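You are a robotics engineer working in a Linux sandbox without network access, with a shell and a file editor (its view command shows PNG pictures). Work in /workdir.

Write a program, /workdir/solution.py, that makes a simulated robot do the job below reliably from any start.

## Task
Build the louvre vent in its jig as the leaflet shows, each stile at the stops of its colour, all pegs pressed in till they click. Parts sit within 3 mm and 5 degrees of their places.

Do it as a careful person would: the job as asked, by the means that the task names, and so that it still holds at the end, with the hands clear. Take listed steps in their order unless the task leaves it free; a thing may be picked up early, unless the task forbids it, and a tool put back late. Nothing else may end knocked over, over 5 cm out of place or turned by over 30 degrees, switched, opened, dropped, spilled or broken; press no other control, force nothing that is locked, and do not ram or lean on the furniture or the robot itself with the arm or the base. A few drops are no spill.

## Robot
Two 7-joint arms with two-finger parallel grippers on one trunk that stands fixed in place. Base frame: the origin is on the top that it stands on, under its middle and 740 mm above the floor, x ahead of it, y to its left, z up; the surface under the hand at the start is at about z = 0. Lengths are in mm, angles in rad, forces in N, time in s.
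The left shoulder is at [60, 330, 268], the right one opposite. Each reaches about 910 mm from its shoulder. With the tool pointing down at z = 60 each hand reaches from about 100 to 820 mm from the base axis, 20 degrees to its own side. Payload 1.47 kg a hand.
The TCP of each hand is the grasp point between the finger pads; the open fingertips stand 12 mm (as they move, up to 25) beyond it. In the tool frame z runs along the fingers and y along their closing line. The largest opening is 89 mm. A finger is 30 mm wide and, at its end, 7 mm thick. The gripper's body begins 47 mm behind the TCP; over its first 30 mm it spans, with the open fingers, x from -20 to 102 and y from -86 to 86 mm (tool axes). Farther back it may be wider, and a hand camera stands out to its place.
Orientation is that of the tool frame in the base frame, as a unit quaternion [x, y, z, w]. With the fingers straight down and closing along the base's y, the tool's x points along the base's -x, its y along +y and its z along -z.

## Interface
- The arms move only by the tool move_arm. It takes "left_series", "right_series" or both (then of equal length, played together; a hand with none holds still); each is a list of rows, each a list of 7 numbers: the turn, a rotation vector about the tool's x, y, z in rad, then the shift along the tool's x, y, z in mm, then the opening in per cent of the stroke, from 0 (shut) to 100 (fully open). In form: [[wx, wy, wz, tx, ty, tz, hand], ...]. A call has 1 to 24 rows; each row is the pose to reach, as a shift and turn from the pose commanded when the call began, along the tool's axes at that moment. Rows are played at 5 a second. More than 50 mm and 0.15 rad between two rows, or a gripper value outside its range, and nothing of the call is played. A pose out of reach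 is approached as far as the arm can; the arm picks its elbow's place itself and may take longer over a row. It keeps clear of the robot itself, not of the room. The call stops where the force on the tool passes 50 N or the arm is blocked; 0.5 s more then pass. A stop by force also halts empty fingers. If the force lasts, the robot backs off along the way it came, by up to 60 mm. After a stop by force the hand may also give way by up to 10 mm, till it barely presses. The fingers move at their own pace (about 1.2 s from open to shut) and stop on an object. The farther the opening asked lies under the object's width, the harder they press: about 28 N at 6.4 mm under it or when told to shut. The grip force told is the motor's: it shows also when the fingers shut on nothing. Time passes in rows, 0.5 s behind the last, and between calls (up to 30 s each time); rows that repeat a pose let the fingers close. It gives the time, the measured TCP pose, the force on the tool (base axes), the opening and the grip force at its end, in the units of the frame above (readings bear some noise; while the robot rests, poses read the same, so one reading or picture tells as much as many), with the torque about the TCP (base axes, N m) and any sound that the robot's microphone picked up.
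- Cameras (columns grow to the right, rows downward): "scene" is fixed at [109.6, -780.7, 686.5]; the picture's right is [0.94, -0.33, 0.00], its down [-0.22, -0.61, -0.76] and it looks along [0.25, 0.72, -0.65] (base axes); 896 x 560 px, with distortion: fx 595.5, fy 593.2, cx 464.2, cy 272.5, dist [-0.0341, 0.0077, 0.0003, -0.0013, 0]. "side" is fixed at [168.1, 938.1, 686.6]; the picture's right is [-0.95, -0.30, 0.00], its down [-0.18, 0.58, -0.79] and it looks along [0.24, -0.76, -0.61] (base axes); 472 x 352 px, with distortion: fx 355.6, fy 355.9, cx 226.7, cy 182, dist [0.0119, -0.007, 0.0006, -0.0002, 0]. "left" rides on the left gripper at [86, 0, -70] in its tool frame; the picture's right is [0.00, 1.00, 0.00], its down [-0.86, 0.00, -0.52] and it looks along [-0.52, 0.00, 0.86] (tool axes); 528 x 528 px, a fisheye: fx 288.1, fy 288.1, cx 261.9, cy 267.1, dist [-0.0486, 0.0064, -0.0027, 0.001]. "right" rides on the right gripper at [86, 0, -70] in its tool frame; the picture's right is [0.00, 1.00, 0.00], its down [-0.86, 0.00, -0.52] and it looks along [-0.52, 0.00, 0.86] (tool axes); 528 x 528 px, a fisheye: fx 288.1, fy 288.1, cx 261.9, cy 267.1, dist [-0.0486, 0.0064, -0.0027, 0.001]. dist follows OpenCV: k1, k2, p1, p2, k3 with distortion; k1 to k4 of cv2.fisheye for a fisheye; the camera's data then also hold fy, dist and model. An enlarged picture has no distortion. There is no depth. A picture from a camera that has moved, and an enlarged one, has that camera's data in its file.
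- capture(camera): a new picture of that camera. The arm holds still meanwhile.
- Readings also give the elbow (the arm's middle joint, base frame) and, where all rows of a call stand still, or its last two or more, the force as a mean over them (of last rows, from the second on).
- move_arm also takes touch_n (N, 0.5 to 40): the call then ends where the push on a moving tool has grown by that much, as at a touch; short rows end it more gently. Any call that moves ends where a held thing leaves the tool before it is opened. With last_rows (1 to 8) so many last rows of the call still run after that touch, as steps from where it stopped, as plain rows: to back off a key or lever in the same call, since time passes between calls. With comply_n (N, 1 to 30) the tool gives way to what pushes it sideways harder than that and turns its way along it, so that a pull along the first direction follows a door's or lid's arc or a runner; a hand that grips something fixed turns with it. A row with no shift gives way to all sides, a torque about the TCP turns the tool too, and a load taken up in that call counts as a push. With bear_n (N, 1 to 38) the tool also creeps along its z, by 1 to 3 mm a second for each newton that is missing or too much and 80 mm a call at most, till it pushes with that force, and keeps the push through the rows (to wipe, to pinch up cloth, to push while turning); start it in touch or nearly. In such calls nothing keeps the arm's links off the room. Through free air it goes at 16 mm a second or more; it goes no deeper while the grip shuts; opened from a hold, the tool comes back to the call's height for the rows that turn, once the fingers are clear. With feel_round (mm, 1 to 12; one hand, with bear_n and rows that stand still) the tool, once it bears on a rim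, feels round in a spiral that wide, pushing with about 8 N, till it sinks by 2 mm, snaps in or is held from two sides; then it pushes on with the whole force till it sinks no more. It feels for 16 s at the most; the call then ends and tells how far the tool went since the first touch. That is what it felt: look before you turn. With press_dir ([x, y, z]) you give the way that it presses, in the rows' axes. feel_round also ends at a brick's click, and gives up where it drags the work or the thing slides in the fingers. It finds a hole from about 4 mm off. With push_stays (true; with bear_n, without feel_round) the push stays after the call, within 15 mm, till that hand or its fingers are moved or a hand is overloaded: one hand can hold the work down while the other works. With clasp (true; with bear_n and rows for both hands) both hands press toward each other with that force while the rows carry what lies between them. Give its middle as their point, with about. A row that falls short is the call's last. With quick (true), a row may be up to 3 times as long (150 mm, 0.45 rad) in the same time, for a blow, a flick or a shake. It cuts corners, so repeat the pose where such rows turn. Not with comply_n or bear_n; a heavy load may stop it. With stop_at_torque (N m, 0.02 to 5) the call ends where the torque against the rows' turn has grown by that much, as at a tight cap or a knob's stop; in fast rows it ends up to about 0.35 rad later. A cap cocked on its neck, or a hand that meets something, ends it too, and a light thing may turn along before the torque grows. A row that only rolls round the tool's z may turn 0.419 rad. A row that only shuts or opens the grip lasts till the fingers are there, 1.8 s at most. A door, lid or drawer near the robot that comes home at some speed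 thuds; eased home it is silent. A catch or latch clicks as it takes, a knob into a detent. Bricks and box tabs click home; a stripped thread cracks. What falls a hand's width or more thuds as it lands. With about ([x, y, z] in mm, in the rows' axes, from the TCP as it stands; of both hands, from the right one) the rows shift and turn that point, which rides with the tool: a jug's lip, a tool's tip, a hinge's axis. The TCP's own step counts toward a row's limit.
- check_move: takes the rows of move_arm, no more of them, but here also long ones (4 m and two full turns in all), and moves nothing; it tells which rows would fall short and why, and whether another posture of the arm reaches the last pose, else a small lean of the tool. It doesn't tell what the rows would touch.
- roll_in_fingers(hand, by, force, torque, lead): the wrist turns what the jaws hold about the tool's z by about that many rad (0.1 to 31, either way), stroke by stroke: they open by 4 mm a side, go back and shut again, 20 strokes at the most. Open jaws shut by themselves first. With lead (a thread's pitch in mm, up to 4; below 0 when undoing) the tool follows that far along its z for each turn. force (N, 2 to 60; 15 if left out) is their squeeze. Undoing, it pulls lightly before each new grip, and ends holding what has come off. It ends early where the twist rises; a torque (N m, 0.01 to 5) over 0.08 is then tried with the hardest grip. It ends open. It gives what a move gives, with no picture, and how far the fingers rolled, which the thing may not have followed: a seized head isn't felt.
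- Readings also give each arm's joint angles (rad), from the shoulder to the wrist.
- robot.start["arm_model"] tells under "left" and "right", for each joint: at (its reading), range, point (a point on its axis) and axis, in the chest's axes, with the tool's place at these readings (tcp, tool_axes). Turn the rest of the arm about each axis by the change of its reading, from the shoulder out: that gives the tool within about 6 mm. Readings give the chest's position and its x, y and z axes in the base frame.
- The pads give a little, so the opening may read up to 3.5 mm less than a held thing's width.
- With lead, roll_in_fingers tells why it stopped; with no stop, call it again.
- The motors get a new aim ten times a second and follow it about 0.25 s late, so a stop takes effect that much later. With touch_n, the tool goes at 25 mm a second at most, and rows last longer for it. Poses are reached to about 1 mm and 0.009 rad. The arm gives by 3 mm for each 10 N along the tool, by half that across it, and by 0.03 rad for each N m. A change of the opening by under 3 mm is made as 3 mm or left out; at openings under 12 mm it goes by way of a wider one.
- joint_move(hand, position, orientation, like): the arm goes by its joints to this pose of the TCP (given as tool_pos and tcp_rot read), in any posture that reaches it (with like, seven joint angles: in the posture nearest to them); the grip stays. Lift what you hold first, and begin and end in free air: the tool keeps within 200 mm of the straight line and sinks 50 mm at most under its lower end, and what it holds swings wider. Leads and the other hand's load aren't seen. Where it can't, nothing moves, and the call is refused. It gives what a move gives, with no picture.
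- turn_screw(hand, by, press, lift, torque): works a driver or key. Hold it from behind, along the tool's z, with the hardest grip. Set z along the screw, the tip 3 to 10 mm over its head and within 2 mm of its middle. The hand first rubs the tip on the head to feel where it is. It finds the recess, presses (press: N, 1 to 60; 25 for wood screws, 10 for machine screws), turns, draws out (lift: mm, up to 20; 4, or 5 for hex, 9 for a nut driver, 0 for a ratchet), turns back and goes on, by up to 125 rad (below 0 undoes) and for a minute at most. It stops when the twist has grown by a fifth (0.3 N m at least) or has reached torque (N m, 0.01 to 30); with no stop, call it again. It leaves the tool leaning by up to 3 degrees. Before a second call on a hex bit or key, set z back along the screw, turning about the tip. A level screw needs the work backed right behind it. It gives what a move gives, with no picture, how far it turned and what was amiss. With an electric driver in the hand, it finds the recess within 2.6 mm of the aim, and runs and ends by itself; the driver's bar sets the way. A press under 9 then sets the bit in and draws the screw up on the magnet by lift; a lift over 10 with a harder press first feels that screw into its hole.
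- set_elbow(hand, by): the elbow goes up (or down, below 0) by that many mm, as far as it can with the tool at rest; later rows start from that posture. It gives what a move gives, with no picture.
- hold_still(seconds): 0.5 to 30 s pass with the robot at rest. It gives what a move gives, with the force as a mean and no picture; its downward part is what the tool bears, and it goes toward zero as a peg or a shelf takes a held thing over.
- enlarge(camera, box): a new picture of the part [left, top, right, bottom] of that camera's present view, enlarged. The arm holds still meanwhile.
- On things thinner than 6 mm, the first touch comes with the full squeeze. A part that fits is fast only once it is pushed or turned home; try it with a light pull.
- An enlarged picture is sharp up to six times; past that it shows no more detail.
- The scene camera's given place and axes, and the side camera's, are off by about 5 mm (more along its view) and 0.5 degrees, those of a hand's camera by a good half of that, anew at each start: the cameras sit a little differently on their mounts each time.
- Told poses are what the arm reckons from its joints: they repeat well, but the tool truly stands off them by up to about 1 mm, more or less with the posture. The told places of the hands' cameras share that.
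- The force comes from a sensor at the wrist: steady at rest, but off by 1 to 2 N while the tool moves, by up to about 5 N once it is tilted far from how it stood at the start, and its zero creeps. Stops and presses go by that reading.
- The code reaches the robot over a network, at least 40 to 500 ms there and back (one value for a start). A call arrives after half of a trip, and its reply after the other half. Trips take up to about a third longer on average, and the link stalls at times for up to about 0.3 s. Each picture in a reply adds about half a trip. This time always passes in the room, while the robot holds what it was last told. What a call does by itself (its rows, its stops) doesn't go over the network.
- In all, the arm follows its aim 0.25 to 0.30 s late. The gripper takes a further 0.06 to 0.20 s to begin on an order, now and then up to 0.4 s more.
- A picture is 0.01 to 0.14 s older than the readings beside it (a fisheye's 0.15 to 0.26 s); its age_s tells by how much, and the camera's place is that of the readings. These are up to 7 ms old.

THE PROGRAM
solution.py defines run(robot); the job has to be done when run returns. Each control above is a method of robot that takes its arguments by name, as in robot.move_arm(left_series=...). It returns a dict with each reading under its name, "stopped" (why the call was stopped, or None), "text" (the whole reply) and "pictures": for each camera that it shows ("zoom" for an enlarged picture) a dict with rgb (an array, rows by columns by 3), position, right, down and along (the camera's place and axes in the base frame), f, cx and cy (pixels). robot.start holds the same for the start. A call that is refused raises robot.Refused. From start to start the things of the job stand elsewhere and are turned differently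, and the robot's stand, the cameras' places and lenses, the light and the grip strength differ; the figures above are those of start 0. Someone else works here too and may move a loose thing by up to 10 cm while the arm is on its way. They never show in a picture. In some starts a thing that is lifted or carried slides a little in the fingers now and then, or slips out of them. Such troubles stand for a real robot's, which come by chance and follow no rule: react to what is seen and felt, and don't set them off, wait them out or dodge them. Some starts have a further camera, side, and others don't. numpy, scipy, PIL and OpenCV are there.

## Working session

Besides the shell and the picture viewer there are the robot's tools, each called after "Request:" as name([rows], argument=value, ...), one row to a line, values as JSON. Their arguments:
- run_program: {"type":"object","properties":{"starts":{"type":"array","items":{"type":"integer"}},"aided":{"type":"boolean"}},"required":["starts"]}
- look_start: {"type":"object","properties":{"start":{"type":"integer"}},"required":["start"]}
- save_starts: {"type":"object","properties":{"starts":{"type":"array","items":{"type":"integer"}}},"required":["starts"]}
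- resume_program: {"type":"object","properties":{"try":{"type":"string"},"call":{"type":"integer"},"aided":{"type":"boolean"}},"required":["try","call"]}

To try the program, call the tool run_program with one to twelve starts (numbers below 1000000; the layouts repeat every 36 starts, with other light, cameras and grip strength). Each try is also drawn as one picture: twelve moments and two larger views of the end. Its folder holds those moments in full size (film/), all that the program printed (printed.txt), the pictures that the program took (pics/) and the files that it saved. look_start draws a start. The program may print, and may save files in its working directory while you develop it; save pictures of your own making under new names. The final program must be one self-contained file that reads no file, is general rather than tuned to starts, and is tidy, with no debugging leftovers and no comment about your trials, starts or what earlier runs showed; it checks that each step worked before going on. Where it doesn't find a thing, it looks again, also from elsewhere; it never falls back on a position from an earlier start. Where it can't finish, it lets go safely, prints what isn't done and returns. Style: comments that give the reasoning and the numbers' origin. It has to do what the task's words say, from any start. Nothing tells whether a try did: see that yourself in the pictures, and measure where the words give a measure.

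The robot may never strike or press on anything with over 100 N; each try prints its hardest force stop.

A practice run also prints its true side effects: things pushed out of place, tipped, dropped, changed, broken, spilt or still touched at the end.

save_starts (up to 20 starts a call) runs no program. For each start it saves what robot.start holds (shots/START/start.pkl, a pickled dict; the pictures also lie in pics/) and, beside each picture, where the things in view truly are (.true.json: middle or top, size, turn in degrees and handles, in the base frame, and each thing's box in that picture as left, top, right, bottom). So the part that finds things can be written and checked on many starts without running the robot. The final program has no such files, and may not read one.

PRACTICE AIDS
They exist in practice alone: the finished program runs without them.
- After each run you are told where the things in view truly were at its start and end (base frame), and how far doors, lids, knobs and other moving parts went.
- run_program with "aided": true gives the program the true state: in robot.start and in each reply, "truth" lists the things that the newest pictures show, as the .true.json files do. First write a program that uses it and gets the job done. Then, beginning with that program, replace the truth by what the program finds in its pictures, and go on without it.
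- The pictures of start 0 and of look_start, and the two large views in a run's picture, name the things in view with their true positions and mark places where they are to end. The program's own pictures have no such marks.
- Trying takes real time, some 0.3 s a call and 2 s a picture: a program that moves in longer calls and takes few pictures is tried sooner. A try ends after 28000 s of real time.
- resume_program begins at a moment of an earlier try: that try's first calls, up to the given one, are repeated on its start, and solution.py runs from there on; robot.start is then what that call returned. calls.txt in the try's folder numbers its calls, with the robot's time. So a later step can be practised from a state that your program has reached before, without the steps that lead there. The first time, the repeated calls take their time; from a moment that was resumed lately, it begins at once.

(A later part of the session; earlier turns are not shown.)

```bash
cd /workdir && cat src/a_head.py src/b0_shape.py
```

```text
"""Builds the louvre vent in its jig."""
import contextlib
import functools
import itertools
from collections import Counter, namedtuple

import cv2
import numpy as np
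from scipy import ndimage, optimize
from scipy.spatial.transform import Rotation

# ---------------------------------------------------------------------------------------------
# Poses: 4 x 4 matrices in mm, in the base frame unless said otherwise
# ---------------------------------------------------------------------------------------------

EX, EY, EZ = np.eye(3)


def pose(position=(0, 0, 0), rotation=np.eye(3)):
    matrix = np.eye(4)
    matrix[:3, :3] = rotation
    matrix[:3, 3] = position
    return matrix


def shift(x=0.0, y=0.0, z=0.0):
    return pose((x, y, z))


def turn(axis, angle=1.0):
    return pose(rotation=cv2.Rodrigues(np.asarray(axis, float) * angle)[0])


def flat(x, y, z, yaw):
    return shift(x, y, z) @ turn(EZ, yaw)


def inv(matrix):
    return np.linalg.inv(matrix)


def apply(matrix, points):
    return np.asarray(points, float) @ matrix[:3, :3].T + matrix[:3, 3]


def rotvec(matrix):
    return Rotation.from_matrix(matrix[:3, :3]).as_rotvec()


def from_six(six):
    """The pose of a rotation vector and a shift, in the order of a row of move_arm."""
    return shift(*six[3:]) @ turn(six[:3])


def to_six(matrix):
    return np.r_[rotvec(matrix), matrix[:3, 3]]


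def yaw_of(matrix):
    return np.arctan2(matrix[1, 0], matrix[0, 0])


def wrap(angle):
    return (angle + np.pi) % (2 * np.pi) - np.pi


def unit(vector):
    return vector / np.maximum(np.linalg.norm(vector, axis=-1, keepdims=True), 1e-9)


def apart(a, b):
    return np.linalg.norm(a[:3, 3] - b[:3, 3])


def angle_apart(a, b):
    return np.linalg.norm(rotvec(inv(a) @ b))


def distinct(poses):
    """The poses without those that only repeat the one before."""
    return poses[:1] + [b for a, b in zip(poses, poses[1:]) if not np.allclose(a, b, atol=0.02)]


DOWN = turn(EY, np.pi)          # the tool with its fingers down and its camera toward -x
HALF_TURN = turn(EZ, np.pi)


class Trouble(Exception):
    """A step did not work."""


class Stuck(Exception):
    """There is nothing left to try."""


class Gone(Trouble):
    """A thing was moved, or it fell. That is no fault of the arm or the grip that was chosen."""


# ---------------------------------------------------------------------------------------------
# The shapes of the kit and of the hand. Sizes were measured in enlarged pictures of them.
# ---------------------------------------------------------------------------------------------

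def box(x0, x1, y0, y1, z0, z1):
    """A box as its middle's pose and its half sizes."""
    low, high = np.array([x0, y0, z0], float), np.array([x1, y1, z1], float)
    return pose((low + high) / 2), np.abs(high - low) / 2


def lattice(one_box, pitch):
    middle, half = one_box
    axes = [np.linspace(-size, size, int(np.ceil(2 * size / pitch)) + 1) for size in half]
    return apply(middle, np.stack(np.meshgrid(*axes), -1).reshape(-1, 3))


def distances(points, boxes):
    """How far each point is from the nearest of the boxes; below 0 inside one."""
    nearest = np.full(len(points), np.inf)
    for middle, half in boxes:
        out = np.abs(apply(inv(middle), points)) - half
        nearest = np.minimum(nearest, np.linalg.norm(np.maximum(out, 0), axis=1) + np.minimum(out.max(1), 0))
    return nearest


class Shape:
    """A rigid thing: points along its edges, patches of known colour and the boxes it fills."""

    axis = EX       # its long direction

    def __init__(self, name, symmetric=False):
        self.name = name
        self.symmetric = symmetric      # the same after half a turn about its z
        self.points, self.tangents = np.zeros((0, 3)), np.zeros((0, 3))
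        self.patches, self.boxes, self.holes = [], [], []
        self.plain = np.zeros((0, 2, 3))    # pairs of points on one face, with no edge between them

    def add(self, points, tangents):
        self.points = np.vstack([self.points, points])
        self.tangents = np.vstack([self.tangents, np.broadcast_to(tangents, points.shape)])

    def line(self, start, end, pitch=3.0):
        start, end = np.array(start, float), np.array(end, float)
        count = max(2, round(np.linalg.norm(end - start) / pitch))
        self.add(start + np.outer((np.arange(count) + 0.5) / count, end - start), unit(end - start))

    def rectangle(self, x0, x1, y0, y1, z, pitch=3.0):
        corners = [(x0, y0, z), (x1, y0, z), (x1, y1, z), (x0, y1, z)]
        for start, end in zip(corners, corners[1:] + corners[:1]):
            self.line(start, end, pitch)

    def ring(self, x, y, z, radius, count=20):
        angles = np.arange(count) * 2 * np.pi / count
        out = np.c_[np.cos(angles), np.sin(angles), 0 * angles]
        self.add((x, y, z) + radius * out, np.cross(EZ, out))

    def hole(self, x, y, z, radius):
        self.holes.append((x, y, z))
        self.ring(x, y, z, radius)
        self.patch("dark", x - 1, x + 1, y - 1, y + 1, z)

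    def cuboid(self, x0, x1, y0, y1, z0, z1):
        self.rectangle(x0, x1, y0, y1, z0)
        self.rectangle(x0, x1, y0, y1, z1)
        for x, y in itertools.product((x0, x1), (y0, y1)):
            self.line((x, y, z0), (x, y, z1))
        self.solid(x0, x1, y0, y1, z0, z1)

    def patch(self, colour, x0, x1, y0, y1, z):
        self.patches.append((colour, lattice(box(x0, x1, y0, y1, z, z), 14)))

    def flanks(self, colour, x, y, z0, z1):
        """Patches on both long sides. They show when the thing has fallen over."""
        self.patches += [(colour, lattice(box(-x, x, side, side, z0, z1), 14)) for side in (-y, y)]

    def plain_strip(self, x0, x1, y, z):
        pairs = [[(x, y, z), (x + 3, y, z)] for x in range(x0, x1 - 2, 2)]
        self.plain = np.vstack([self.plain, pairs])

    def solid(self, x0, x1, y0, y1, z0, z1):
        self.boxes.append(box(x0, x1, y0, y1, z0, z1))

    def solids(self, place, grow=0.0):
        return [(place @ middle, half + grow) for middle, half in self.boxes]

    def body(self, pitch):
        return np.vstack([lattice(one, pitch) for one in self.boxes])

    def lowest(self, place):
        return apply(place, self.body(1e4))[:, 2].min()

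    def skin(self):
        """Points all over its surface, to measure distances from."""
        points = self.body(4.0 if self.radius < 170 else 10.0)
        return points[distances(points, self.boxes) > -0.01]

    def radius(self):
        return np.linalg.norm(self.body(1e4), axis=1).max()

    def middle(self):
        corners = self.body(1e4)
        return (corners.min(0) + corners.max(0)) / 2

    def edges(self, eye):
        """The edge points, with their tangents, that an eye sees (all in the shape's frame)."""
        # The boxes are shrunk a little, or each would hide its own edges.
        shown = ~hidden(self.points, eye, self.solids(np.eye(4), -0.25))
        return self.points[shown], self.tangents[shown]


class Peg(Shape):
    """A round thing along z, from (z, radius) pairs. Its outline depends on where the eye is."""

    axis = EZ

    def __init__(self, name, profile, rims, colour):
        super().__init__(name, symmetric=True)
        self.profile = np.array(profile, float)
        self.length, self.width = self.profile[-1, 0], 2 * self.profile[:, 1].max()
        self.rims, self.colour = rims, colour
        for (z0, r0), (z1, r1) in zip(profile, profile[1:]):
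            if z1 > z0:
                radius = 0.85 * max(r0, r1)     # a square post that the round one nearly covers
                self.solid(-radius, radius, -radius, radius, z0, z1)
                heights = np.arange(z0 + 2, z1 - 1, 3.0)
                if len(heights) > 2:
                    self.patches.append((colour, np.outer(heights, EZ)))

    def lowest(self, place):
        return place[2, 3] + (self.profile @ (place[2, 2], -np.hypot(*place[2, :2]))).min()

    def edges(self, eye):
        outline = Shape(self.name)
        bearing, distance = np.arctan2(eye[1], eye[0]), max(np.hypot(eye[0], eye[1]), 1e-6)
        for (z0, r0), (z1, r1) in zip(self.profile, self.profile[1:]):
            if z1 > z0:
                # Sight lines graze a cone where its radius, carried on to the eye's level, is
                # the eye's distance from the axis times the cosine of the angle round it.
                cosine = (r0 + (r1 - r0) * (eye[2] - z0) / (z1 - z0)) / distance
                for side in (-1, 1) if abs(cosine) < 1 else ():
                    angle = bearing + side * np.arccos(cosine)
                    out = np.array([np.cos(angle), np.sin(angle), 0])
                    outline.line(r0 * out + z0 * EZ, r1 * out + z1 * EZ, 1.0)
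        for z, radius in self.profile[self.rims]:
            outline.ring(0, 0, z, radius, round(5 * radius))
        rays = outline.points[:, None] + unit(eye - outline.points)[:, None] * np.arange(0.5, 50)[:, None]
        radii = np.interp(rays[..., 2], *self.profile.T, left=0, right=0)
        shown = ~(np.hypot(rays[..., 0], rays[..., 1]) < radii - 0.2).any(1)
        return outline.points[shown], outline.tangents[shown]


# The jig's frame is the frame of the whole job: its origin is on the bench under the middle of
# the plate, x points from the red stops to the blue ones, z up.
PLATE = 12.0                    # the plate's thickness
FRAME_TOP = PLATE + 40          # the top of stiles and rails in the jig
STILE_X, RAIL_Y = 91.0, 117.0   # middles of the stiles and the rails; the corner holes are there
BUTTON_Y = 54.0                 # the button pegs' holes, along a stile
GROOVE_PITCH, GROOVE_MOUTH = 36.0, 19.0     # a groove's mouth lies that far beyond its pitch mark
GROOVE_WIDTH, GROOVE_LENGTH = 8.9, 49.5     # the grooves slant by 45 degrees
BLOCK_TOP, BLOCK_FLOOR = 20.0, 8.0          # the peg block's top and the floor of its holes
LEAFLET_FOOT = 190.0                        # how far the leaflet's foot plate reaches back
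BLOCK_HOLES = (-51.0, -17.0, 17.0, 51.0)    # along it; wide ones at y = 18, narrow ones at -18


def make_jig():
    jig = Shape("jig")
    jig.rectangle(-125, 125, -152, 152, PLATE)
    jig.solid(-125, 125, -152, 152, 0, PLATE)
    for a in (-1, 1):
        jig.ring(116 * a, 0, PLATE, 3.75)
        jig.ring(0, 142 * a, PLATE, 3.75)
        for b in (-1, 1):
            jig.patch("blue" if a > 0 else "red", 113 * a, 118 * a, 68 * b, 112 * b, PLATE + 10)
            for x0, x1, y0, y1, height in ((107.5, 123.5, 60, 120, 10), (50, 110, 132.5, 150.2, 10),
                                           (55, 74.5, 65 - 5 * b, 79 - 5 * b, 6)):
                for inset, z in ((0, 0), (0, height - 2.5), (2.5, height)):     # chamfered stops
                    corners = (a * (x0 + inset), a * (x1 - inset), b * (y0 + inset), b * (y1 - inset))
                    jig.rectangle(*corners, PLATE + z, 4.0)
                    if z:
                        jig.solid(*corners, PLATE, PLATE + z)
    return jig


def make_stile(colour, grooved):
    """x along it, the way the grooves rise; grooved is the sign of y on the grooves' side."""
    stile = Shape(colour + " stile")
    stile.rectangle(-101.5, 101.5, -16, 16, 40)
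    stile.rectangle(-132, 132, -16, 16, 0)
    stile.solid(-101.5, 101.5, -16, 16, 0, 40)
    stile.solid(-132, 132, -16, 16, 0, 20)
    stile.rectangle(-30, 30, -2 * grooved, -12 * grooved, 40)
    stile.patch(colour, -25, 25, -6 * grooved, -8 * grooved, 40)
    stile.flanks("brown", 110, 16, 4, 14)
    stile.patch("brown", -100, 100, -8, 8, 0)
    stile.plain_strip(-45, 45, 0, 0)
    stile.plain_strip(-80, 80, -16 * grooved, 20)
    for a in (-1, 1):
        stile.rectangle(101.5 * a, 132 * a, -16, 16, 20)
        stile.hole(BUTTON_Y * a, 0, 40, 3.55)
        stile.hole(RAIL_Y * a, 0, 20, 5.15)
        stile.patch("brown", 66 * a, 96 * a, -10 * grooved, 2 * grooved, 40)
        for b in (-16, 16):
            stile.line((132 * a, b, 0), (132 * a, b, 20))
            stile.line((101.5 * a, b, 20), (101.5 * a, b, 40))
    down, across = unit(np.array([[-1.0, 0, -1], [1, 0, -1]]))
    for k in range(-2, 3):
        mouth = np.array([k * GROOVE_PITCH + GROOVE_MOUTH, 16 * grooved, 40])
        lips = [mouth + a * GROOVE_WIDTH / 2 ** 0.5 * EX for a in (-1, 1)]
        ends = [mouth + GROOVE_LENGTH * down + a * GROOVE_WIDTH / 2 * across for a in (-1, 1)]
        floor = -8 * grooved * EY
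        stile.line(lips[0] + floor, lips[1] + floor, 2)
        for lip, end in zip(lips, ends):
            stile.line(lip, lip + floor, 2)
            stile.line(lip, end, 4)
    return stile


def make_rail():
    rail = Shape("rail", symmetric=True)
    rail.cuboid(-107, 107, -15, 15, 20, 40)
    rail.cuboid(-74.6, 74.6, -15, 15, 0, 20)
    # The two halves are of one piece: no edge runs between them.
    real = (rail.points[:, 2] != 20) | (np.abs(rail.points[:, 0]) > 74.5)
    rail.points, rail.tangents = rail.points[real], rail.tangents[real]
    rail.flanks("brown", 68, 15, 6, 26)
    rail.patch("brown", -68, 68, -8, 8, 0)
    for a in (-1, 1):
        rail.hole(STILE_X * a, 0, 40, 5.15)
        rail.patch("brown", 5 * a, 78 * a, -8, 8, 40)
    return rail


def make_bead():
    bead = Shape("cover bead", symmetric=True)
    bead.cuboid(-100, 100, -16, 16, 0, 12)
    bead.patch("brown", -40, 40, -9, 9, 12)
    for a in (-1, 1):
        bead.hole(BUTTON_Y * a, 0, 12, 3.8)
        bead.patch("brown", 66 * a, 94 * a, -9, 9, 12)
    return bead


class Slat(Shape):
    """x along it, y through it, z across its width, from its middle. Its edges are rounded."""

    HALF, ROUNDING = np.array([82.0, 4, 22]), 1.0

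    def __init__(self):
        super().__init__("slat", symmetric=True)
        self.cuboid(-82, 82, -4, 4, -22, 22)
        for x in (-82, 82):     # seen edge-on, only its ends tell where it is along and across
            self.line((x, -2.5, 22), (x, 2.5, 22), 0.25)
        for x in (-52, 0, 52):
            self.patch("pale", x - 24, x + 24, 0, 0, 22)
        self.flanks("pale", 74, 4, -15, 9)
        for x, (y, z) in itertools.product((-80, 65), ((0, 22), (-4, 12), (4, 12))):
            self.plain_strip(x, x + 15, y, z)

    def edges(self, eye):
        # A rounded edge shows where the sight line grazes it, or at its middle between two
        # faces that are both in sight.
        points, tangents = super().edges(eye)
        out = np.sign(points) * (np.abs(points) > self.HALF - 1e-6)
        facing = out * (eye - points)
        grazing = np.abs(facing).sum(1, keepdims=True) - np.abs(facing)
        normals = unit(out * np.where((facing < 0).any(1, keepdims=True), grazing, 1))
        return points + self.ROUNDING * (normals - out), tangents


def make_block():
    block = Shape("peg block")
    block.cuboid(-69, 69, -36, 36, 0, BLOCK_TOP)
    block.patch("tan", -60, 60, -30, -8, BLOCK_TOP)
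    for x in BLOCK_HOLES:
        block.ring(x, -18, BLOCK_TOP, 4.1)
        block.ring(x, 18, BLOCK_TOP, 5.7)
    return block


def make_leaflet():
    """From the middle of its lower edge, x toward its back: an A3 board that leans by 30 degrees."""
    leaflet, lean = Shape("leaflet"), turn(EY, np.pi / 6)
    leaflet.line((0, -210, 0), (0, 210, 0), 6.0)
    for y in (-210, 210):
        leaflet.line((0, y, 0), apply(lean, (0, y, 297)), 4.0)
        leaflet.patch("bench", -8, 8, y * 1.06, y * 1.12, 0)
        leaflet.patch("white", 8, 14, y * 0.8, y * 0.94, 0)
    leaflet.patch("white", 5, 5, -180, 180, 0)
    leaflet.patch("bench", -8, -8, -180, 180, 0)
    middle, half = box(0, 8, -210, 210, 0, 297)
    leaflet.boxes.append((lean @ middle, half))
    leaflet.solid(0, LEAFLET_FOOT, -210, 210, 0, 4)
    leaflet.solid(100, LEAFLET_FOOT, -140, 140, 0, 160)     # its prop
    return leaflet


JIG, RAIL, BEAD, SLAT, BLOCK = make_jig(), make_rail(), make_bead(), Slat(), make_block()
LEAFLET = make_leaflet()
RACK = Shape("rack")                        # x along the slats that stand in it
RACK.solid(-45, 45, -78, 78, 0, 22)
POST = Shape("post")                        # an arm's foot, or the camera's pole between them
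POST.solid(-62, 62, -45, 45, 0, 340)
POST.solid(-45, 45, -62, 62, 0, 340)
RED_STILE, BLUE_STILE = make_stile("red", 1), make_stile("blue", -1)
CORNER_PEG = Peg("corner peg", [(0, 3.5), (4, 5), (53, 5), (54, 4.2)], [0, 3], "pale")
BUTTON_PEG = Peg("button peg", [(0, 2.25), (4.3, 3.3), (26, 3.3), (26, 8), (35.6, 8), (38.4, 5.1)],
                 [0, 3, 4, 5], "black")

PEG_THROUGH = {CORNER_PEG: 20.0, BUTTON_PEG: 12.0}     # how deep a peg is in when it meets the stile,
PEG_DEPTH = {CORNER_PEG: 36.0, BUTTON_PEG: 26.0}       # and once it has clicked; the last 11 mm are tight

CAMERA_AT = np.array([86.0, 0, -70])        # a hand camera in the tool's frame
FISHEYE_RIM = 1.02                          # beyond this radius, in focal lengths, all is black
FULL_GAP = 88.8


def fingertip(gap):
    """How far the fingertips stand beyond the TCP: they swing on 55 mm links, from 12 when open."""
    return np.sqrt(55 ** 2 - (35.5 - (FULL_GAP - gap) / 2) ** 2) - 30


def hand_boxes(gap):
    """The hand in the tool's frame: fingers (the first four boxes), links, camera, plug, body, wrist."""
    tip, half = fingertip(gap), gap / 2
    boxes = [box(-15, 15, a * half, a * (half + 7), tip - 38, tip) for a in (-1, 1)]
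    boxes += [box(-10, 10, a * half, a * (half + 14), tip - 50, tip - 11) for a in (-1, 1)]
    boxes += [box(-20, 20, a * half, a * (half + 26), -47, tip - 38) for a in (-1, 1)]
    reach = max(half + 42, 58)
    boxes += [box(-22, 22, -reach, reach, -77, -46), box(38, 104, -23, 23, -122, -45), box(-68, -39, -26, 26, -150, -78)]
    # Body and wrist are round: each is two boxes that cross.
    return boxes + [box(-x, x, -y, y, z0, z1) for x, y, z0, z1 in (
        (42, 30, -160, -68), (29, 57, -160, -68), (52, 32, -300, -160), (32, 52, -300, -160))]


def finger_corners(gap):
    return np.vstack([lattice(one, 1e4) for one in hand_boxes(gap)[:2]])
```

```bash
cd /workdir && cat src/d_find.py
```

```text
# ---------------------------------------------------------------------------------------------
# Finding: a picture is laid flat at the height of a part's top, and searched for that top
# ---------------------------------------------------------------------------------------------

def bench_tint(rgb):
    """The bench's colour in a picture from above it: that of the darker third of the middle."""
    pixels = np.asarray(rgb, float)[40:280, 100:430].reshape(-1, 3)
    return np.median(pixels[pixels.sum(1) <= np.percentile(pixels.sum(1), 35)], axis=0)


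def ramp(values, zero, one):
    return np.clip((values - zero) / (one - zero), 0, 1)


def upward(place):
    """Which of a thing's own axes, with its sign, is nearest to pointing up."""
    k = np.abs(place[2, :3]).argmax()
    return np.eye(3)[k] * np.sign(place[2, k])


class Plan:
    """What a view shows of the level z around a point, as a map of edges and colours."""

    BEARINGS = 12

    def __init__(self, view, centre, radius, z, grain):
        self.z, self.grain, self.eye, self.centre = z, grain, view.eye, np.array([*centre[:2], 0.0])
        ticks = np.arange(-radius, radius, grain)
        self.corner = np.array(centre[:2], float) - radius
        x, y = np.meshgrid(ticks + centre[0], ticks + centre[1], indexing="ij")
        points = np.stack([x, y, 0 * x + z], -1)
        self.seen = view.sees(points)
        fine = view.focal[0] * grain / max(view.eye[2] - z, 50)      # picture pixels to a cell
        self.rgb = view.sample(cv2.GaussianBlur(view.rgb, (0, 0), max(0.4 * fine, 0.3)), view.pixels(points))
        self.colours = self.colour_maps(view.tint)

    def colour_maps(self, tint):
        """How well each cell has each colour. Ratios to the bench's take out the camera's cast."""
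        red, green, blue = np.moveaxis(np.log((cv2.GaussianBlur(self.rgb, (0, 0), 0.8) + 2) / tint), -1, 0)
        warm, yellow, light = red - green, green - blue, (red + green + blue) / 3

        def disc(size):
            return cv2.getStructuringElement(cv2.MORPH_ELLIPSE, (int(size / self.grain) | 1,) * 2)

        floor = np.percentile(light[self.seen], 20) if self.seen.any() else 0
        # The bench's own brightness near each cell: a mean over the cells that are about as dark.
        bench = (self.seen & (np.abs(light - floor) < 0.35)).astype(np.float32)
        total, weight = (cv2.GaussianBlur(values, (0, 0), 20 / self.grain) for values in (light * bench, bench))
        shade = (total + 0.01 * floor) / (weight + 0.01) - light
        maps = {
            "red": ramp(warm, 0.4, 0.6),
            "blue": ramp(yellow, -0.25, -0.45),
            "brown": ramp(warm, 0.09, 0.17) * ramp(warm, 0.6, 0.45) * ramp(yellow, 0.0, 0.08),
            "tan": ramp(warm, 0.13, 0.07) * ramp(yellow, -0.02, 0.05) * ramp(light - floor, 0.2, 0.45),
            "pale": ramp(warm, 0.3, 0.22) * ramp(yellow, 0.04, 0.13) * ramp(light - floor, 0.4, 0.7),
            "white": ramp(yellow, 0.06, 0.0) * ramp(yellow, -0.4, -0.3) * ramp(light - floor, 0.3, 0.6),
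            "bench": ramp(light - floor, 0.45, 0.3),
            "dark": ramp(cv2.morphologyEx(light, cv2.MORPH_BLACKHAT, disc(16)), 0.1, 0.3),
            # A black peg has a highlight along its middle, so its flanks and shadow count for it.
            "black": cv2.dilate(ramp(shade, 0.03, 0.2) * ramp(warm, 0.2, 0.1) * ramp(yellow, -0.45, -0.3), disc(12)),
        }
        return {name: (values * self.seen).astype(np.float32) for name, values in maps.items()}

    def edge_maps(self):
        """For each bearing of an edge's normal, how strong such an edge is in or next to a cell."""
        log = cv2.GaussianBlur(np.log(self.rgb + 25), (0, 0), 0.8)
        dx, dy = np.gradient(log, axis=(0, 1))
        xx, xy, yy = (dx * dx).sum(-1), (dx * dy).sum(-1), (dy * dy).sum(-1)
        inner = ndimage.binary_erosion(self.seen, iterations=3)
        maps = []
        for angle in np.arange(self.BEARINGS) * np.pi / self.BEARINGS:
            power = np.maximum((xx - yy) * np.cos(2 * angle) + 2 * xy * np.sin(2 * angle), 0)
            strength = (power / (power + 0.06 ** 2) * inner).astype(np.float32)
            maps.append(cv2.GaussianBlur(cv2.dilate(strength, np.ones((2, 2))), (0, 0), 0.8))
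        return maps

    def cast(self, points, eye):
        """Where points appear on this level."""
        return eye + (points - eye) * (self.z - eye[2]) / (points - eye)[..., 2:]

    def cells(self, points):
        return np.round((points[..., :2] - self.corner) / self.grain).astype(int)

    def outline(self, shape, place):
        """The shape's edges near this level, as the eye would see them in the middle of the plan:
        where they fall on the level, and the bearings of their normals."""
        points, tangents = shape.edges(apply(inv(place), self.eye - self.centre))
        ends = apply(place, np.array([points, points + tangents]))
        ends = ends[:, (np.abs(ends[0, :, 2] - self.z) < 9.5) & (np.abs(ends[1, :, 2] - ends[0, :, 2]) < 0.8)]
        points, ahead = self.cast(ends[:, ::max(1, ends.shape[1] // 70)], self.eye - self.centre)
        normals = np.arctan2(*(ahead - points).T[1::-1]) + np.pi / 2
        return points, np.round(normals / np.pi * self.BEARINGS).astype(int) % self.BEARINGS

    def patches(self, shape, place):
        """The shape's patches that lie near this level, or would if it were not tilted."""
        if isinstance(shape, Peg) and place[2, 2] > 0.9:
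            return [(shape.colour, apply(place, [shape.length * EZ]))]
        above = apply(place, shape.middle)[2] - self.z
        return [(colour, apply(place, spots)) for colour, spots in shape.patches
                if abs(above + (spots.mean(0) - shape.middle) @ upward(place)) < 12]

    def search(self, shape, rest, yaw_step):
        """Places of a shape that lies as in the pose rest but for x, y and yaw, the likeliest first."""
        patches = [(colour, spots[::1 + len(spots) // 8]) for colour, spots in self.patches(shape, rest)]
        size, pad = len(self.seen), int((shape.radius + 40) / self.grain)
        edges = [np.pad(values, pad) for values in self.edge_maps()]
        colours = {colour: np.pad(self.colours[colour], pad) for colour, _ in patches}

        def mean_over(maps, spots):
            total = np.zeros((size, size), np.float32)
            for values, (i, j) in zip(maps, np.round(spots[:, :2] / self.grain).astype(int) + pad):
                total += values[i:i + size, j:j + size]
            return total / max(len(spots), 1)

        best, best_yaw = np.zeros((size, size), np.float32), np.zeros((size, size))
        upright = shape.symmetric and abs(rest[2, 2]) > 0.9
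        for yaw in np.arange(0, 2 * np.pi if not upright else yaw_step if isinstance(shape, Peg) else np.pi, yaw_step):
            spin = turn(EZ, yaw)
            points, bearings = self.outline(shape, spin @ rest)
            score = mean_over([edges[k] for k in bearings], points)
            score *= 0.1 + sum(mean_over(itertools.repeat(colours[colour]), apply(spin, spots))
                               for colour, spots in patches) / max(len(patches), 1)
            best_yaw[score > best] = yaw
            best = np.maximum(best, score)
        body = shape.body(2.0)
        while best.max() > 0.12:
            i, j = np.unravel_index(best.argmax(), best.shape)
            place = flat(*(self.corner + self.grain * np.array([i, j])), 0, best_yaw[i, j]) @ rest
            yield place
            for a, b in np.unique(np.vstack([self.cells(apply(place, body)), (i, j)]), axis=0):
                best[max(a - 2, 0):max(a + 3, 0), max(b - 2, 0):max(b + 3, 0)] = 0

    def looks_like(self, shape, place, over=min):
        """How well the patches that are in sight have their colours: the worst of them, 0 to 1."""
        patches, marks = self.patches(shape, place), []
        for colour, spots in patches:
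            i, j = np.clip(self.cells(self.cast(spots, self.eye)), 0, len(self.seen) - 1).T
            if self.seen[i, j].mean() > 0.5:
                marks.append(self.colours[colour][i, j][self.seen[i, j]].mean())
        return over(marks) if len(marks) > 0.45 * len(patches) else 0.0
```

```bash
cd /workdir && sed -n 1,330p src/f_bench.py
```

```text
# ---------------------------------------------------------------------------------------------
# The bench: what stands on it, and how a hand gets about without touching it
# ---------------------------------------------------------------------------------------------

class Thing:
    def __init__(self, shape, place, fixed=False):
        self.shape, self.place = shape, place
        self.fixed = fixed      # part of the room, or already in its place in the vent
        self.clicked = False
        self.views = []         # of a thing that rests at an unknown height and tilt: where it was found

    @property
    def middle(self):
        return apply(self.place, self.shape.middle)

    @property
    def top(self):
        """The level of the face that is up; at its middle, if the thing is tilted."""
        return self.middle[2] + ((self.shape.body(1e4) - self.shape.middle) @ upward(self.place)).max()

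    @property
    def standing(self):
        return self.place[2, 2] > 0.9

    @property
    def faces(self):
        """The faces by which a long part can be lifted, the most upward first. A slat that
        stands or slants may be in a slot or in its grooves, and only comes out by its edge."""
        if self.shape is SLAT and self.place[2, 2] > 0.6:
            return [EZ]
        faces = sorted((EY, -EY, EZ, -EZ), key=lambda face: -self.place[2, :3] @ face)
        return [face for face in faces if self.place[2, :3] @ face > 0.45]

    def solids(self, grow=0.0):
        return self.shape.solids(self.place, grow)

    def off(self, seat):
        """How far its furthest corner is from where it should be."""
        corners = self.shape.body(1e4)
        return np.linalg.norm(apply(self.place, corners) - apply(seat, corners), axis=1).max()

    def holds(self, peg):
        return peg.standing and distances(peg.middle[None], self.solids())[0] < 12


# How a thing can rest: its pose but for x, y and yaw, the height of its top, and the share of its
# edges that a true find shows (look-alikes stay below it).
Rest = namedtuple("Rest", "pose top share")
RESTS = {
    RED_STILE: [Rest(np.eye(4), 40, 0.6)],
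    BLUE_STILE: [Rest(np.eye(4), 40, 0.6)],
    RAIL: [Rest(np.eye(4), 40, 0.62)],
    SLAT: [Rest(shift(z=30), 52, 0.55)],
    BLOCK: [Rest(np.eye(4), BLOCK_TOP, 0.6)],
    BEAD: [Rest(np.eye(4), 12, 0.65)],
    CORNER_PEG: [Rest(shift(z=5) @ turn(EY, np.pi / 2) @ shift(z=-27), 5, 0.68)],
    BUTTON_PEG: [Rest(shift(7, 0, 7.85) @ turn(EY, np.radians(79)) @ shift(z=-26), 6, 0.52),    # on tip and head
                 Rest(shift(7, 0, 8) @ turn(EY, np.pi / 2) @ shift(z=-26), 8, 0.52)],           # on its head's side
}


def rolled(shape, half_height, quarters):
    return Rest(shift(z=half_height) @ turn(EX, quarters * np.pi / 2) @ shift(z=-shape.middle[2]), 2 * half_height, 0.58)


FALLEN = {shape: rests[:1] for shape, rests in RESTS.items()}       # how it can rest after a fall
FALLEN[SLAT] = [rolled(SLAT, 4, 1), Rest(shift(z=18), 40, 0.58)]
FALLEN[RAIL] += [rolled(RAIL, 15, 1), rolled(RAIL, 20, 2)]
for stile in (RED_STILE, BLUE_STILE):
    FALLEN[stile] += [rolled(stile, 16, 1), rolled(stile, 16, -1), rolled(stile, 20, 2)]
for peg in (CORNER_PEG, BUTTON_PEG):        # one that slips out upright may land on its flat tip
    FALLEN[peg].append(Rest(np.eye(4), peg.length, 0.58))
LEVELS = (0, PLATE, 24, 38, FRAME_TOP, FRAME_TOP + 12)      # tops that a part may fall on
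SURE = 0.8      # the mark of a fallen thing that is plainly seen; look-alikes stay well below it
KIT = {RED_STILE: 1, BLUE_STILE: 1, RAIL: 2, SLAT: 5, BLOCK: 1, BEAD: 2, CORNER_PEG: 4, BUTTON_PEG: 4}


def in_axes_of(place, turns, shifts):
    """A spread that is given about and along the bench's axes, in the axes of a thing."""
    mix = place[:3, :3].T ** 2
    return np.sqrt(np.r_[mix @ np.square(turns), mix @ np.square(shifts)])


class Bench:
    def __init__(self, robot):
        self.both = [Arm(robot, side) for side in ("right", "left")]
        self.arms = self.both           # those that can work at the jig
        self.back = np.inf              # the hands keep in front of this x
        self.active = None
        self.things = []

    def all(self, shape, fixed=None):
        return [thing for thing in self.things if thing.shape is shape and fixed in (None, thing.fixed)]

    def solids(self, *but, seen=np.eye(4)):
        """The boxes of all things but some, for what they hide. seen is where the jig appears."""
        return [(seen @ middle, half) for thing in self.things if thing not in but and thing.shape is not POST
                for middle, half in thing.solids(-0.25)]

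    # ----- Getting about

    def room(self, tool, gap, but=None, load=()):
        """How far the hand, and the boxes that it carries, stay from all other things."""
        boxes = [*hand_boxes(gap), *load]
        middles = np.array([(tool @ middle)[:3, 3] for middle, _ in boxes])
        spans = np.array([np.abs((tool @ middle)[:3, :3]) @ half for middle, half in boxes])
        heights = (middles - spans)[:, 2]
        # The fingers may come down to the bench itself, within its error and that of what they are to take.
        if heights[:4].min() < min(0, but.shape.lowest(but.place) if but else 0) - 1:
            return heights.min()
        room = min(60, heights[4:].min(), self.back - (middles + spans)[:, 0].max())
        for thing in self.things:
            if thing is not but and np.linalg.norm(thing.place[:3, 3] - tool[:3, 3]) < thing.shape.radius + 330:
                centre = apply(inv(tool), thing.place[:3, 3])[None]
                near = [one for one in (load if thing.shape is POST else boxes)
                        if distances(centre, [one])[0] < thing.shape.radius + room]
                if near:
                    room = min(room, distances(apply(inv(tool) @ thing.place, thing.shape.skin), near).min())
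                if near and room < 12:      # a finger's corner may point between the skin's points
                    room = min(room, distances(apply(tool, finger_corners(gap)), thing.solids()).min())
        return room

    def peg_routes(self, arm, goal, load):
        """A peg that slips out must neither fall between the slats nor roll far. So it is carried
        round the vent, not over it, and as low as things allow."""
        def tip(tool):
            return (tool @ inv(arm.grip))[:3, 3]

        parts, lines = np.linspace(0, 1, 20), []
        ring = [(x, y) for x in (-140, 140) for y in (-165, 165, tip(goal)[1])]
        for vias in itertools.chain(*(itertools.permutations(ring, count) for count in range(3))):
            corners = np.array([tip(arm.aimed)[:2], *vias, tip(goal)[:2]])
            marks = np.r_[0, np.cumsum(np.linalg.norm(np.diff(corners, axis=0), axis=1))]
            line = np.array([np.interp(parts * marks[-1], marks, values) for values in corners.T]).T
            over_vent = ramp((np.abs(line) - (107, 132)).max(1), 25, -25).mean()
            lines.append((marks[-1] * (1 + 6 * over_vent), len(lines), line))
        turning = [arm.blend(arm.drawn_in(arm.aimed), arm.drawn_in(goal), part) for part in parts]
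        for _, _, line in sorted(lines)[:3]:
            level = [pose((*spot, 0) - tip(tool)) @ tool for spot, tool in zip(line, turning)]
            heights = [next((z for z in range(25, 200, 15) if self.room(shift(z=z) @ tool, arm.gap, arm.load, load) >= 20),
                            np.inf) for tool in level]
            if max(heights) < np.inf:
                way = [shift(z=z) @ tool for z, tool in zip(ndimage.maximum_filter1d(heights, 3), level)]
                if max(map(arm.strain, way)) < np.inf:
                    yield way + [goal]

    def routes(self, arm, goal, gap):
        """Ways up, across and down: first the low ones that keep 25 mm from everything, then the freest."""
        load = arm.load.shape.solids(inv(arm.grip)) if arm.load else ()
        start, tight = arm.aimed, []
        short = apart(start, goal) < 150 and angle_apart(start, goal) < 0.3
        if apart(start, goal) < 12 and angle_apart(start, goal) < 0.1:
            yield [goal]
        if arm.load and isinstance(arm.load.shape, Peg):
            yield from self.peg_routes(arm, goal, load)
        for height, round_about in itertools.product((110, 140, 170, 230, 340), (False, True)):
            up, down = (shift(z=max(0, height - end[2, 3])) @ end for end in (start, goal))
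            across = (up, down) if short else (arm.drawn_in(up), arm.drawn_in(down))
            way = distinct([up, across[0], *[arm.detour(*across)] * round_about, across[1], down])
            steps = arm.between(way, 35, 0.3)[:-1]
            room = min([self.room(tool, gap, arm.load, load) for tool in steps], default=60)
            cramped = any(arm.cramp(tool) > 0 for tool in steps)
            way = distinct([start, *way, goal])[1:] or [goal]
            if room >= 25 and not cramped:
                yield way
            else:
                tight.append((min(room, 25) - 10 * cramped, -len(tight), way))
        tight.sort(reverse=True)
        yield from (way for room, _, way in tight if room >= min(8, tight[0][0]))

    def travel(self, arm, goal, opening=None):
        self.use(arm)
        for _ in range(3):
            routes = self.routes(arm, goal, max(arm.gap, opening or 0))
            first = next(routes)
            way = next(filter(arm.can_follow, itertools.chain([first], routes)), first)
            arm.sweep(*way, goal, opening=opening)      # the last pose twice, to come to rest
            arm.raise_elbow()
            if apart(arm.tool, goal) < 2.5 and angle_apart(arm.tool, goal) < 0.03:
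                return
            if arm.wound:
                self.freshen(arm)
        raise Trouble(f"the {arm.side} hand fell short of its aim")

    def park(self, arm):
        """Out to the arm's own side, 330 mm up: higher than the leaflets, clear of the other arm."""
        bearing = 1.0 if arm.side == "left" else -1.0
        goal = inv(arm.origin) @ flat(*arm.told_shoulder[:2], 330, bearing) @ shift(330) @ HALF_TURN @ DOWN
        for again in range(3):
            if apart(arm.tool, goal) > 20:
                if arm.wound and (again or arm.tool[2, 3] > 200):
                    arm.move(shift(z=40) @ arm.aimed)
                    arm.roll_back()
                routes = self.routes(arm, goal, arm.gap)
                first = next(routes)
                arm.sweep(*next(filter(arm.can_follow, itertools.chain([first], routes)), first))
                arm.raise_elbow()

    def freshen(self, arm):
        """Untangle an arm's joints where there is room for it."""
        self.use(arm)
        self.park(arm)
        if arm.tool[2, 3] > 250:
            arm.unwind()

    def use(self, arm):
        """One arm works at a time."""
        if arm is not self.active:
            for other in self.both:
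                if other is not arm:
                    self.park(other)
            self.active = arm

    def view_pose(self, arm, point, distance, yaw, slant):
        """The camera looks at the point from that far, slant rad off the plumb line."""
        tool = turn(EZ, yaw) @ turn(EY, np.arctan2(-arm.camera[0, 2], arm.camera[2, 2]) - slant) @ DOWN
        return pose(point - distance * (tool @ arm.camera)[:3, 2] - (tool @ arm.camera)[:3, 3]) @ tool

    def look_over(self, point, height):
        """Bring a camera over a point, or as near to that as a hand gets. Returns its arm, or None."""
        options = []
        for arm, yaw, back in itertools.product(self.arms, np.arange(12) * np.pi / 6, (0, 70, 140, 210)):
            spot = point[:2] + back * unit(arm.shoulder[:2] + (380, 0) - point[:2])
            # The hand hides what lies far toward the fingers, so the point is kept 12 degrees
            # from the camera's plumb line.
            tool = flat(*spot, height + CAMERA_AT[2], yaw) @ shift(CAMERA_AT[0] - 0.2 * height) @ DOWN
            cost = arm.strain(tool) + back / 25 + 2.5 * (arm is not self.active) + angle_apart(arm.tool, tool) / 4
            options.append((cost, len(options), arm, tool))
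        for cost, _, arm, tool in sorted(options):
            if cost < np.inf and self.room(tool, FULL_GAP) > 25:
                self.use(arm)
                if arm.reaches([tool]):
                    with contextlib.suppress(Trouble):      # a view from short of it will do
                        self.travel(arm, tool, FULL_GAP)
                    return arm
        return None

    # ----- The jig, and each camera's calibration on it

    def jig_views(self):
        """The pictures from the start, then new ones from high up, near and far from each shoulder."""
        for arm in self.arms:
            yield arm.first_view
        for arm, (x, y) in itertools.product(self.arms, ((340, -200), (340, 100), (480, -100))):
            side = 1 if arm.side == "left" else -1
            self.travel(arm, flat(*(arm.shoulder[:2] + (x, y * side)), 380, np.pi) @ DOWN, FULL_GAP)
            yield arm.look()

    def find_jig(self):
        """From here on, all poses are in the jig's frame."""
        for arm in self.both:
            arm.roll_back()
        for view in self.jig_views():
            plan = Plan(view, view.eye + 100 * view.frame[:3, 2], 420, PLATE, 2.0)
            for guess in itertools.islice(plan.search(JIG, np.eye(4), 0.04), 2):
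                guess = max(guess, guess @ HALF_TURN, key=lambda place: plan.looks_like(JIG, place, np.mean))
                place, share = fit([view], JIG, guess, [0.005, 0.005, 0.04, 5, 5, 4], 5)
                if share > 0.55 and plan.looks_like(JIG, place, np.mean) > 0.3:
                    origin = flat(*place[:2, 3], 0, yaw_of(place))
                    for arm in self.arms:
                        arm.origin = origin
                    feet = [(0, 0)] + [arm.told_shoulder[:2] for arm in self.arms]
                    self.things = [Thing(JIG, np.eye(4), True)]
                    self.things += [Thing(POST, inv(origin) @ shift(*foot), True) for foot in feet]
                    return
        raise Trouble("the jig was not found")

    def find_leaflet(self):
        """It is the one tall thing near the work. Until it is found, the hands stay above it."""
        for spot in ((60, 0), (100, -150), (100, 150)):
            arm = self.look_over(np.array(spot, float), 420)
            if arm is None:
                continue
            view = arm.look()
            plan = Plan(view, (150, spot[1]), 400, 0, 3.0)
            for guess in itertools.islice(plan.search(LEAFLET, np.eye(4), 0.03), 3):
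                place, share = fit([view], LEAFLET, guess, [0.002, 0.03, 0.04, 20, 20, 1], 18)
                if share > 0.78:
                    self.things.append(Thing(LEAFLET, place, True))
                    self.back = place[0, 3] + LEAFLET_FOOT      # a wall stands somewhere behind it
                    return
        raise Trouble("the leaflet was not found")

    def calibrate(self, arm):
        """The camera's true place on the hand, and the jig's in this arm's reckoning.

        The jig is measured from several sides and slants. Only the right camera place makes all
        these measurements agree. False if the arm does not get to enough of these views.
        """
        outward = np.arctan2(*-arm.shoulder[1::-1]) + np.pi
        cameras, jigs = [], []
        for twist, slant in ((1.7, 0.15), (1.7, 0.85), (0, 0.55), (0, 0.1), (-1.7, 0.15), (-1.7, 0.85)):
            tools = [self.view_pose(arm, PLATE * EZ + np.r_[out * unit(-arm.shoulder[:2]), 0], 270, outward + twist, slant)
                     for out in (0, 50, -50, 100)]
            tool = min(tools, key=arm.strain)
            if arm.strain(tool) == np.inf or self.room(tool, FULL_GAP) < 25:
                continue
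            self.use(arm)
            if not arm.reaches([tool]):
                continue
            self.travel(arm, tool, FULL_GAP)
            view, others = arm.look(), self.solids(*self.all(JIG))
            place, _ = fit([view], JIG, np.eye(4), [0.02] * 3 + [8] * 3, 10, others)
            place, share = fit([view], JIG, place, [0.02] * 3 + [8] * 3, 2, others)
            if share > 0.45:
                cameras.append(view.told)
                jigs.append(inv(view.frame) @ place)
        if len(jigs) < 4:
            return False

        def misses(twelve):
            mount, origin = from_six(twelve[:6]), arm.origin @ from_six(twelve[6:])
            errors = [to_six(inv(origin) @ camera @ mount @ jig) / ([0.002] * 3 + [0.4] * 3)
                      for camera, jig in zip(cameras, jigs)]
            return np.concatenate([*errors, twelve[:6] / ([0.006] * 3 + [4] * 3)])

        twelve = np.zeros(12)
        for loss in ("soft_l1", "cauchy"):      # the second all but ignores a view that was misread
            twelve = optimize.least_squares(misses, twelve, x_scale=([0.01] * 3 + [1] * 3) * 2, loss=loss, f_scale=2).x
        arm.mount, arm.origin = from_six(twelve[:6]), arm.origin @ from_six(twelve[6:])
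        note("calib", arm.side, len(jigs), twelve[:3] * 1000, twelve[3:6], twelve[6:9] * 1000, twelve[9:], np.abs(misses(np.r_[twelve[:6], np.zeros(6)]))[:-6].reshape(-1, 6).max(1))
        return True

    # ----- The loose parts

    def guesses_for(self, view, thing):
        """Poses near a resting thing's own to start fits from, since a fit may catch a wrong edge."""
        shape = thing.shape
        if not isinstance(shape, Peg):
```

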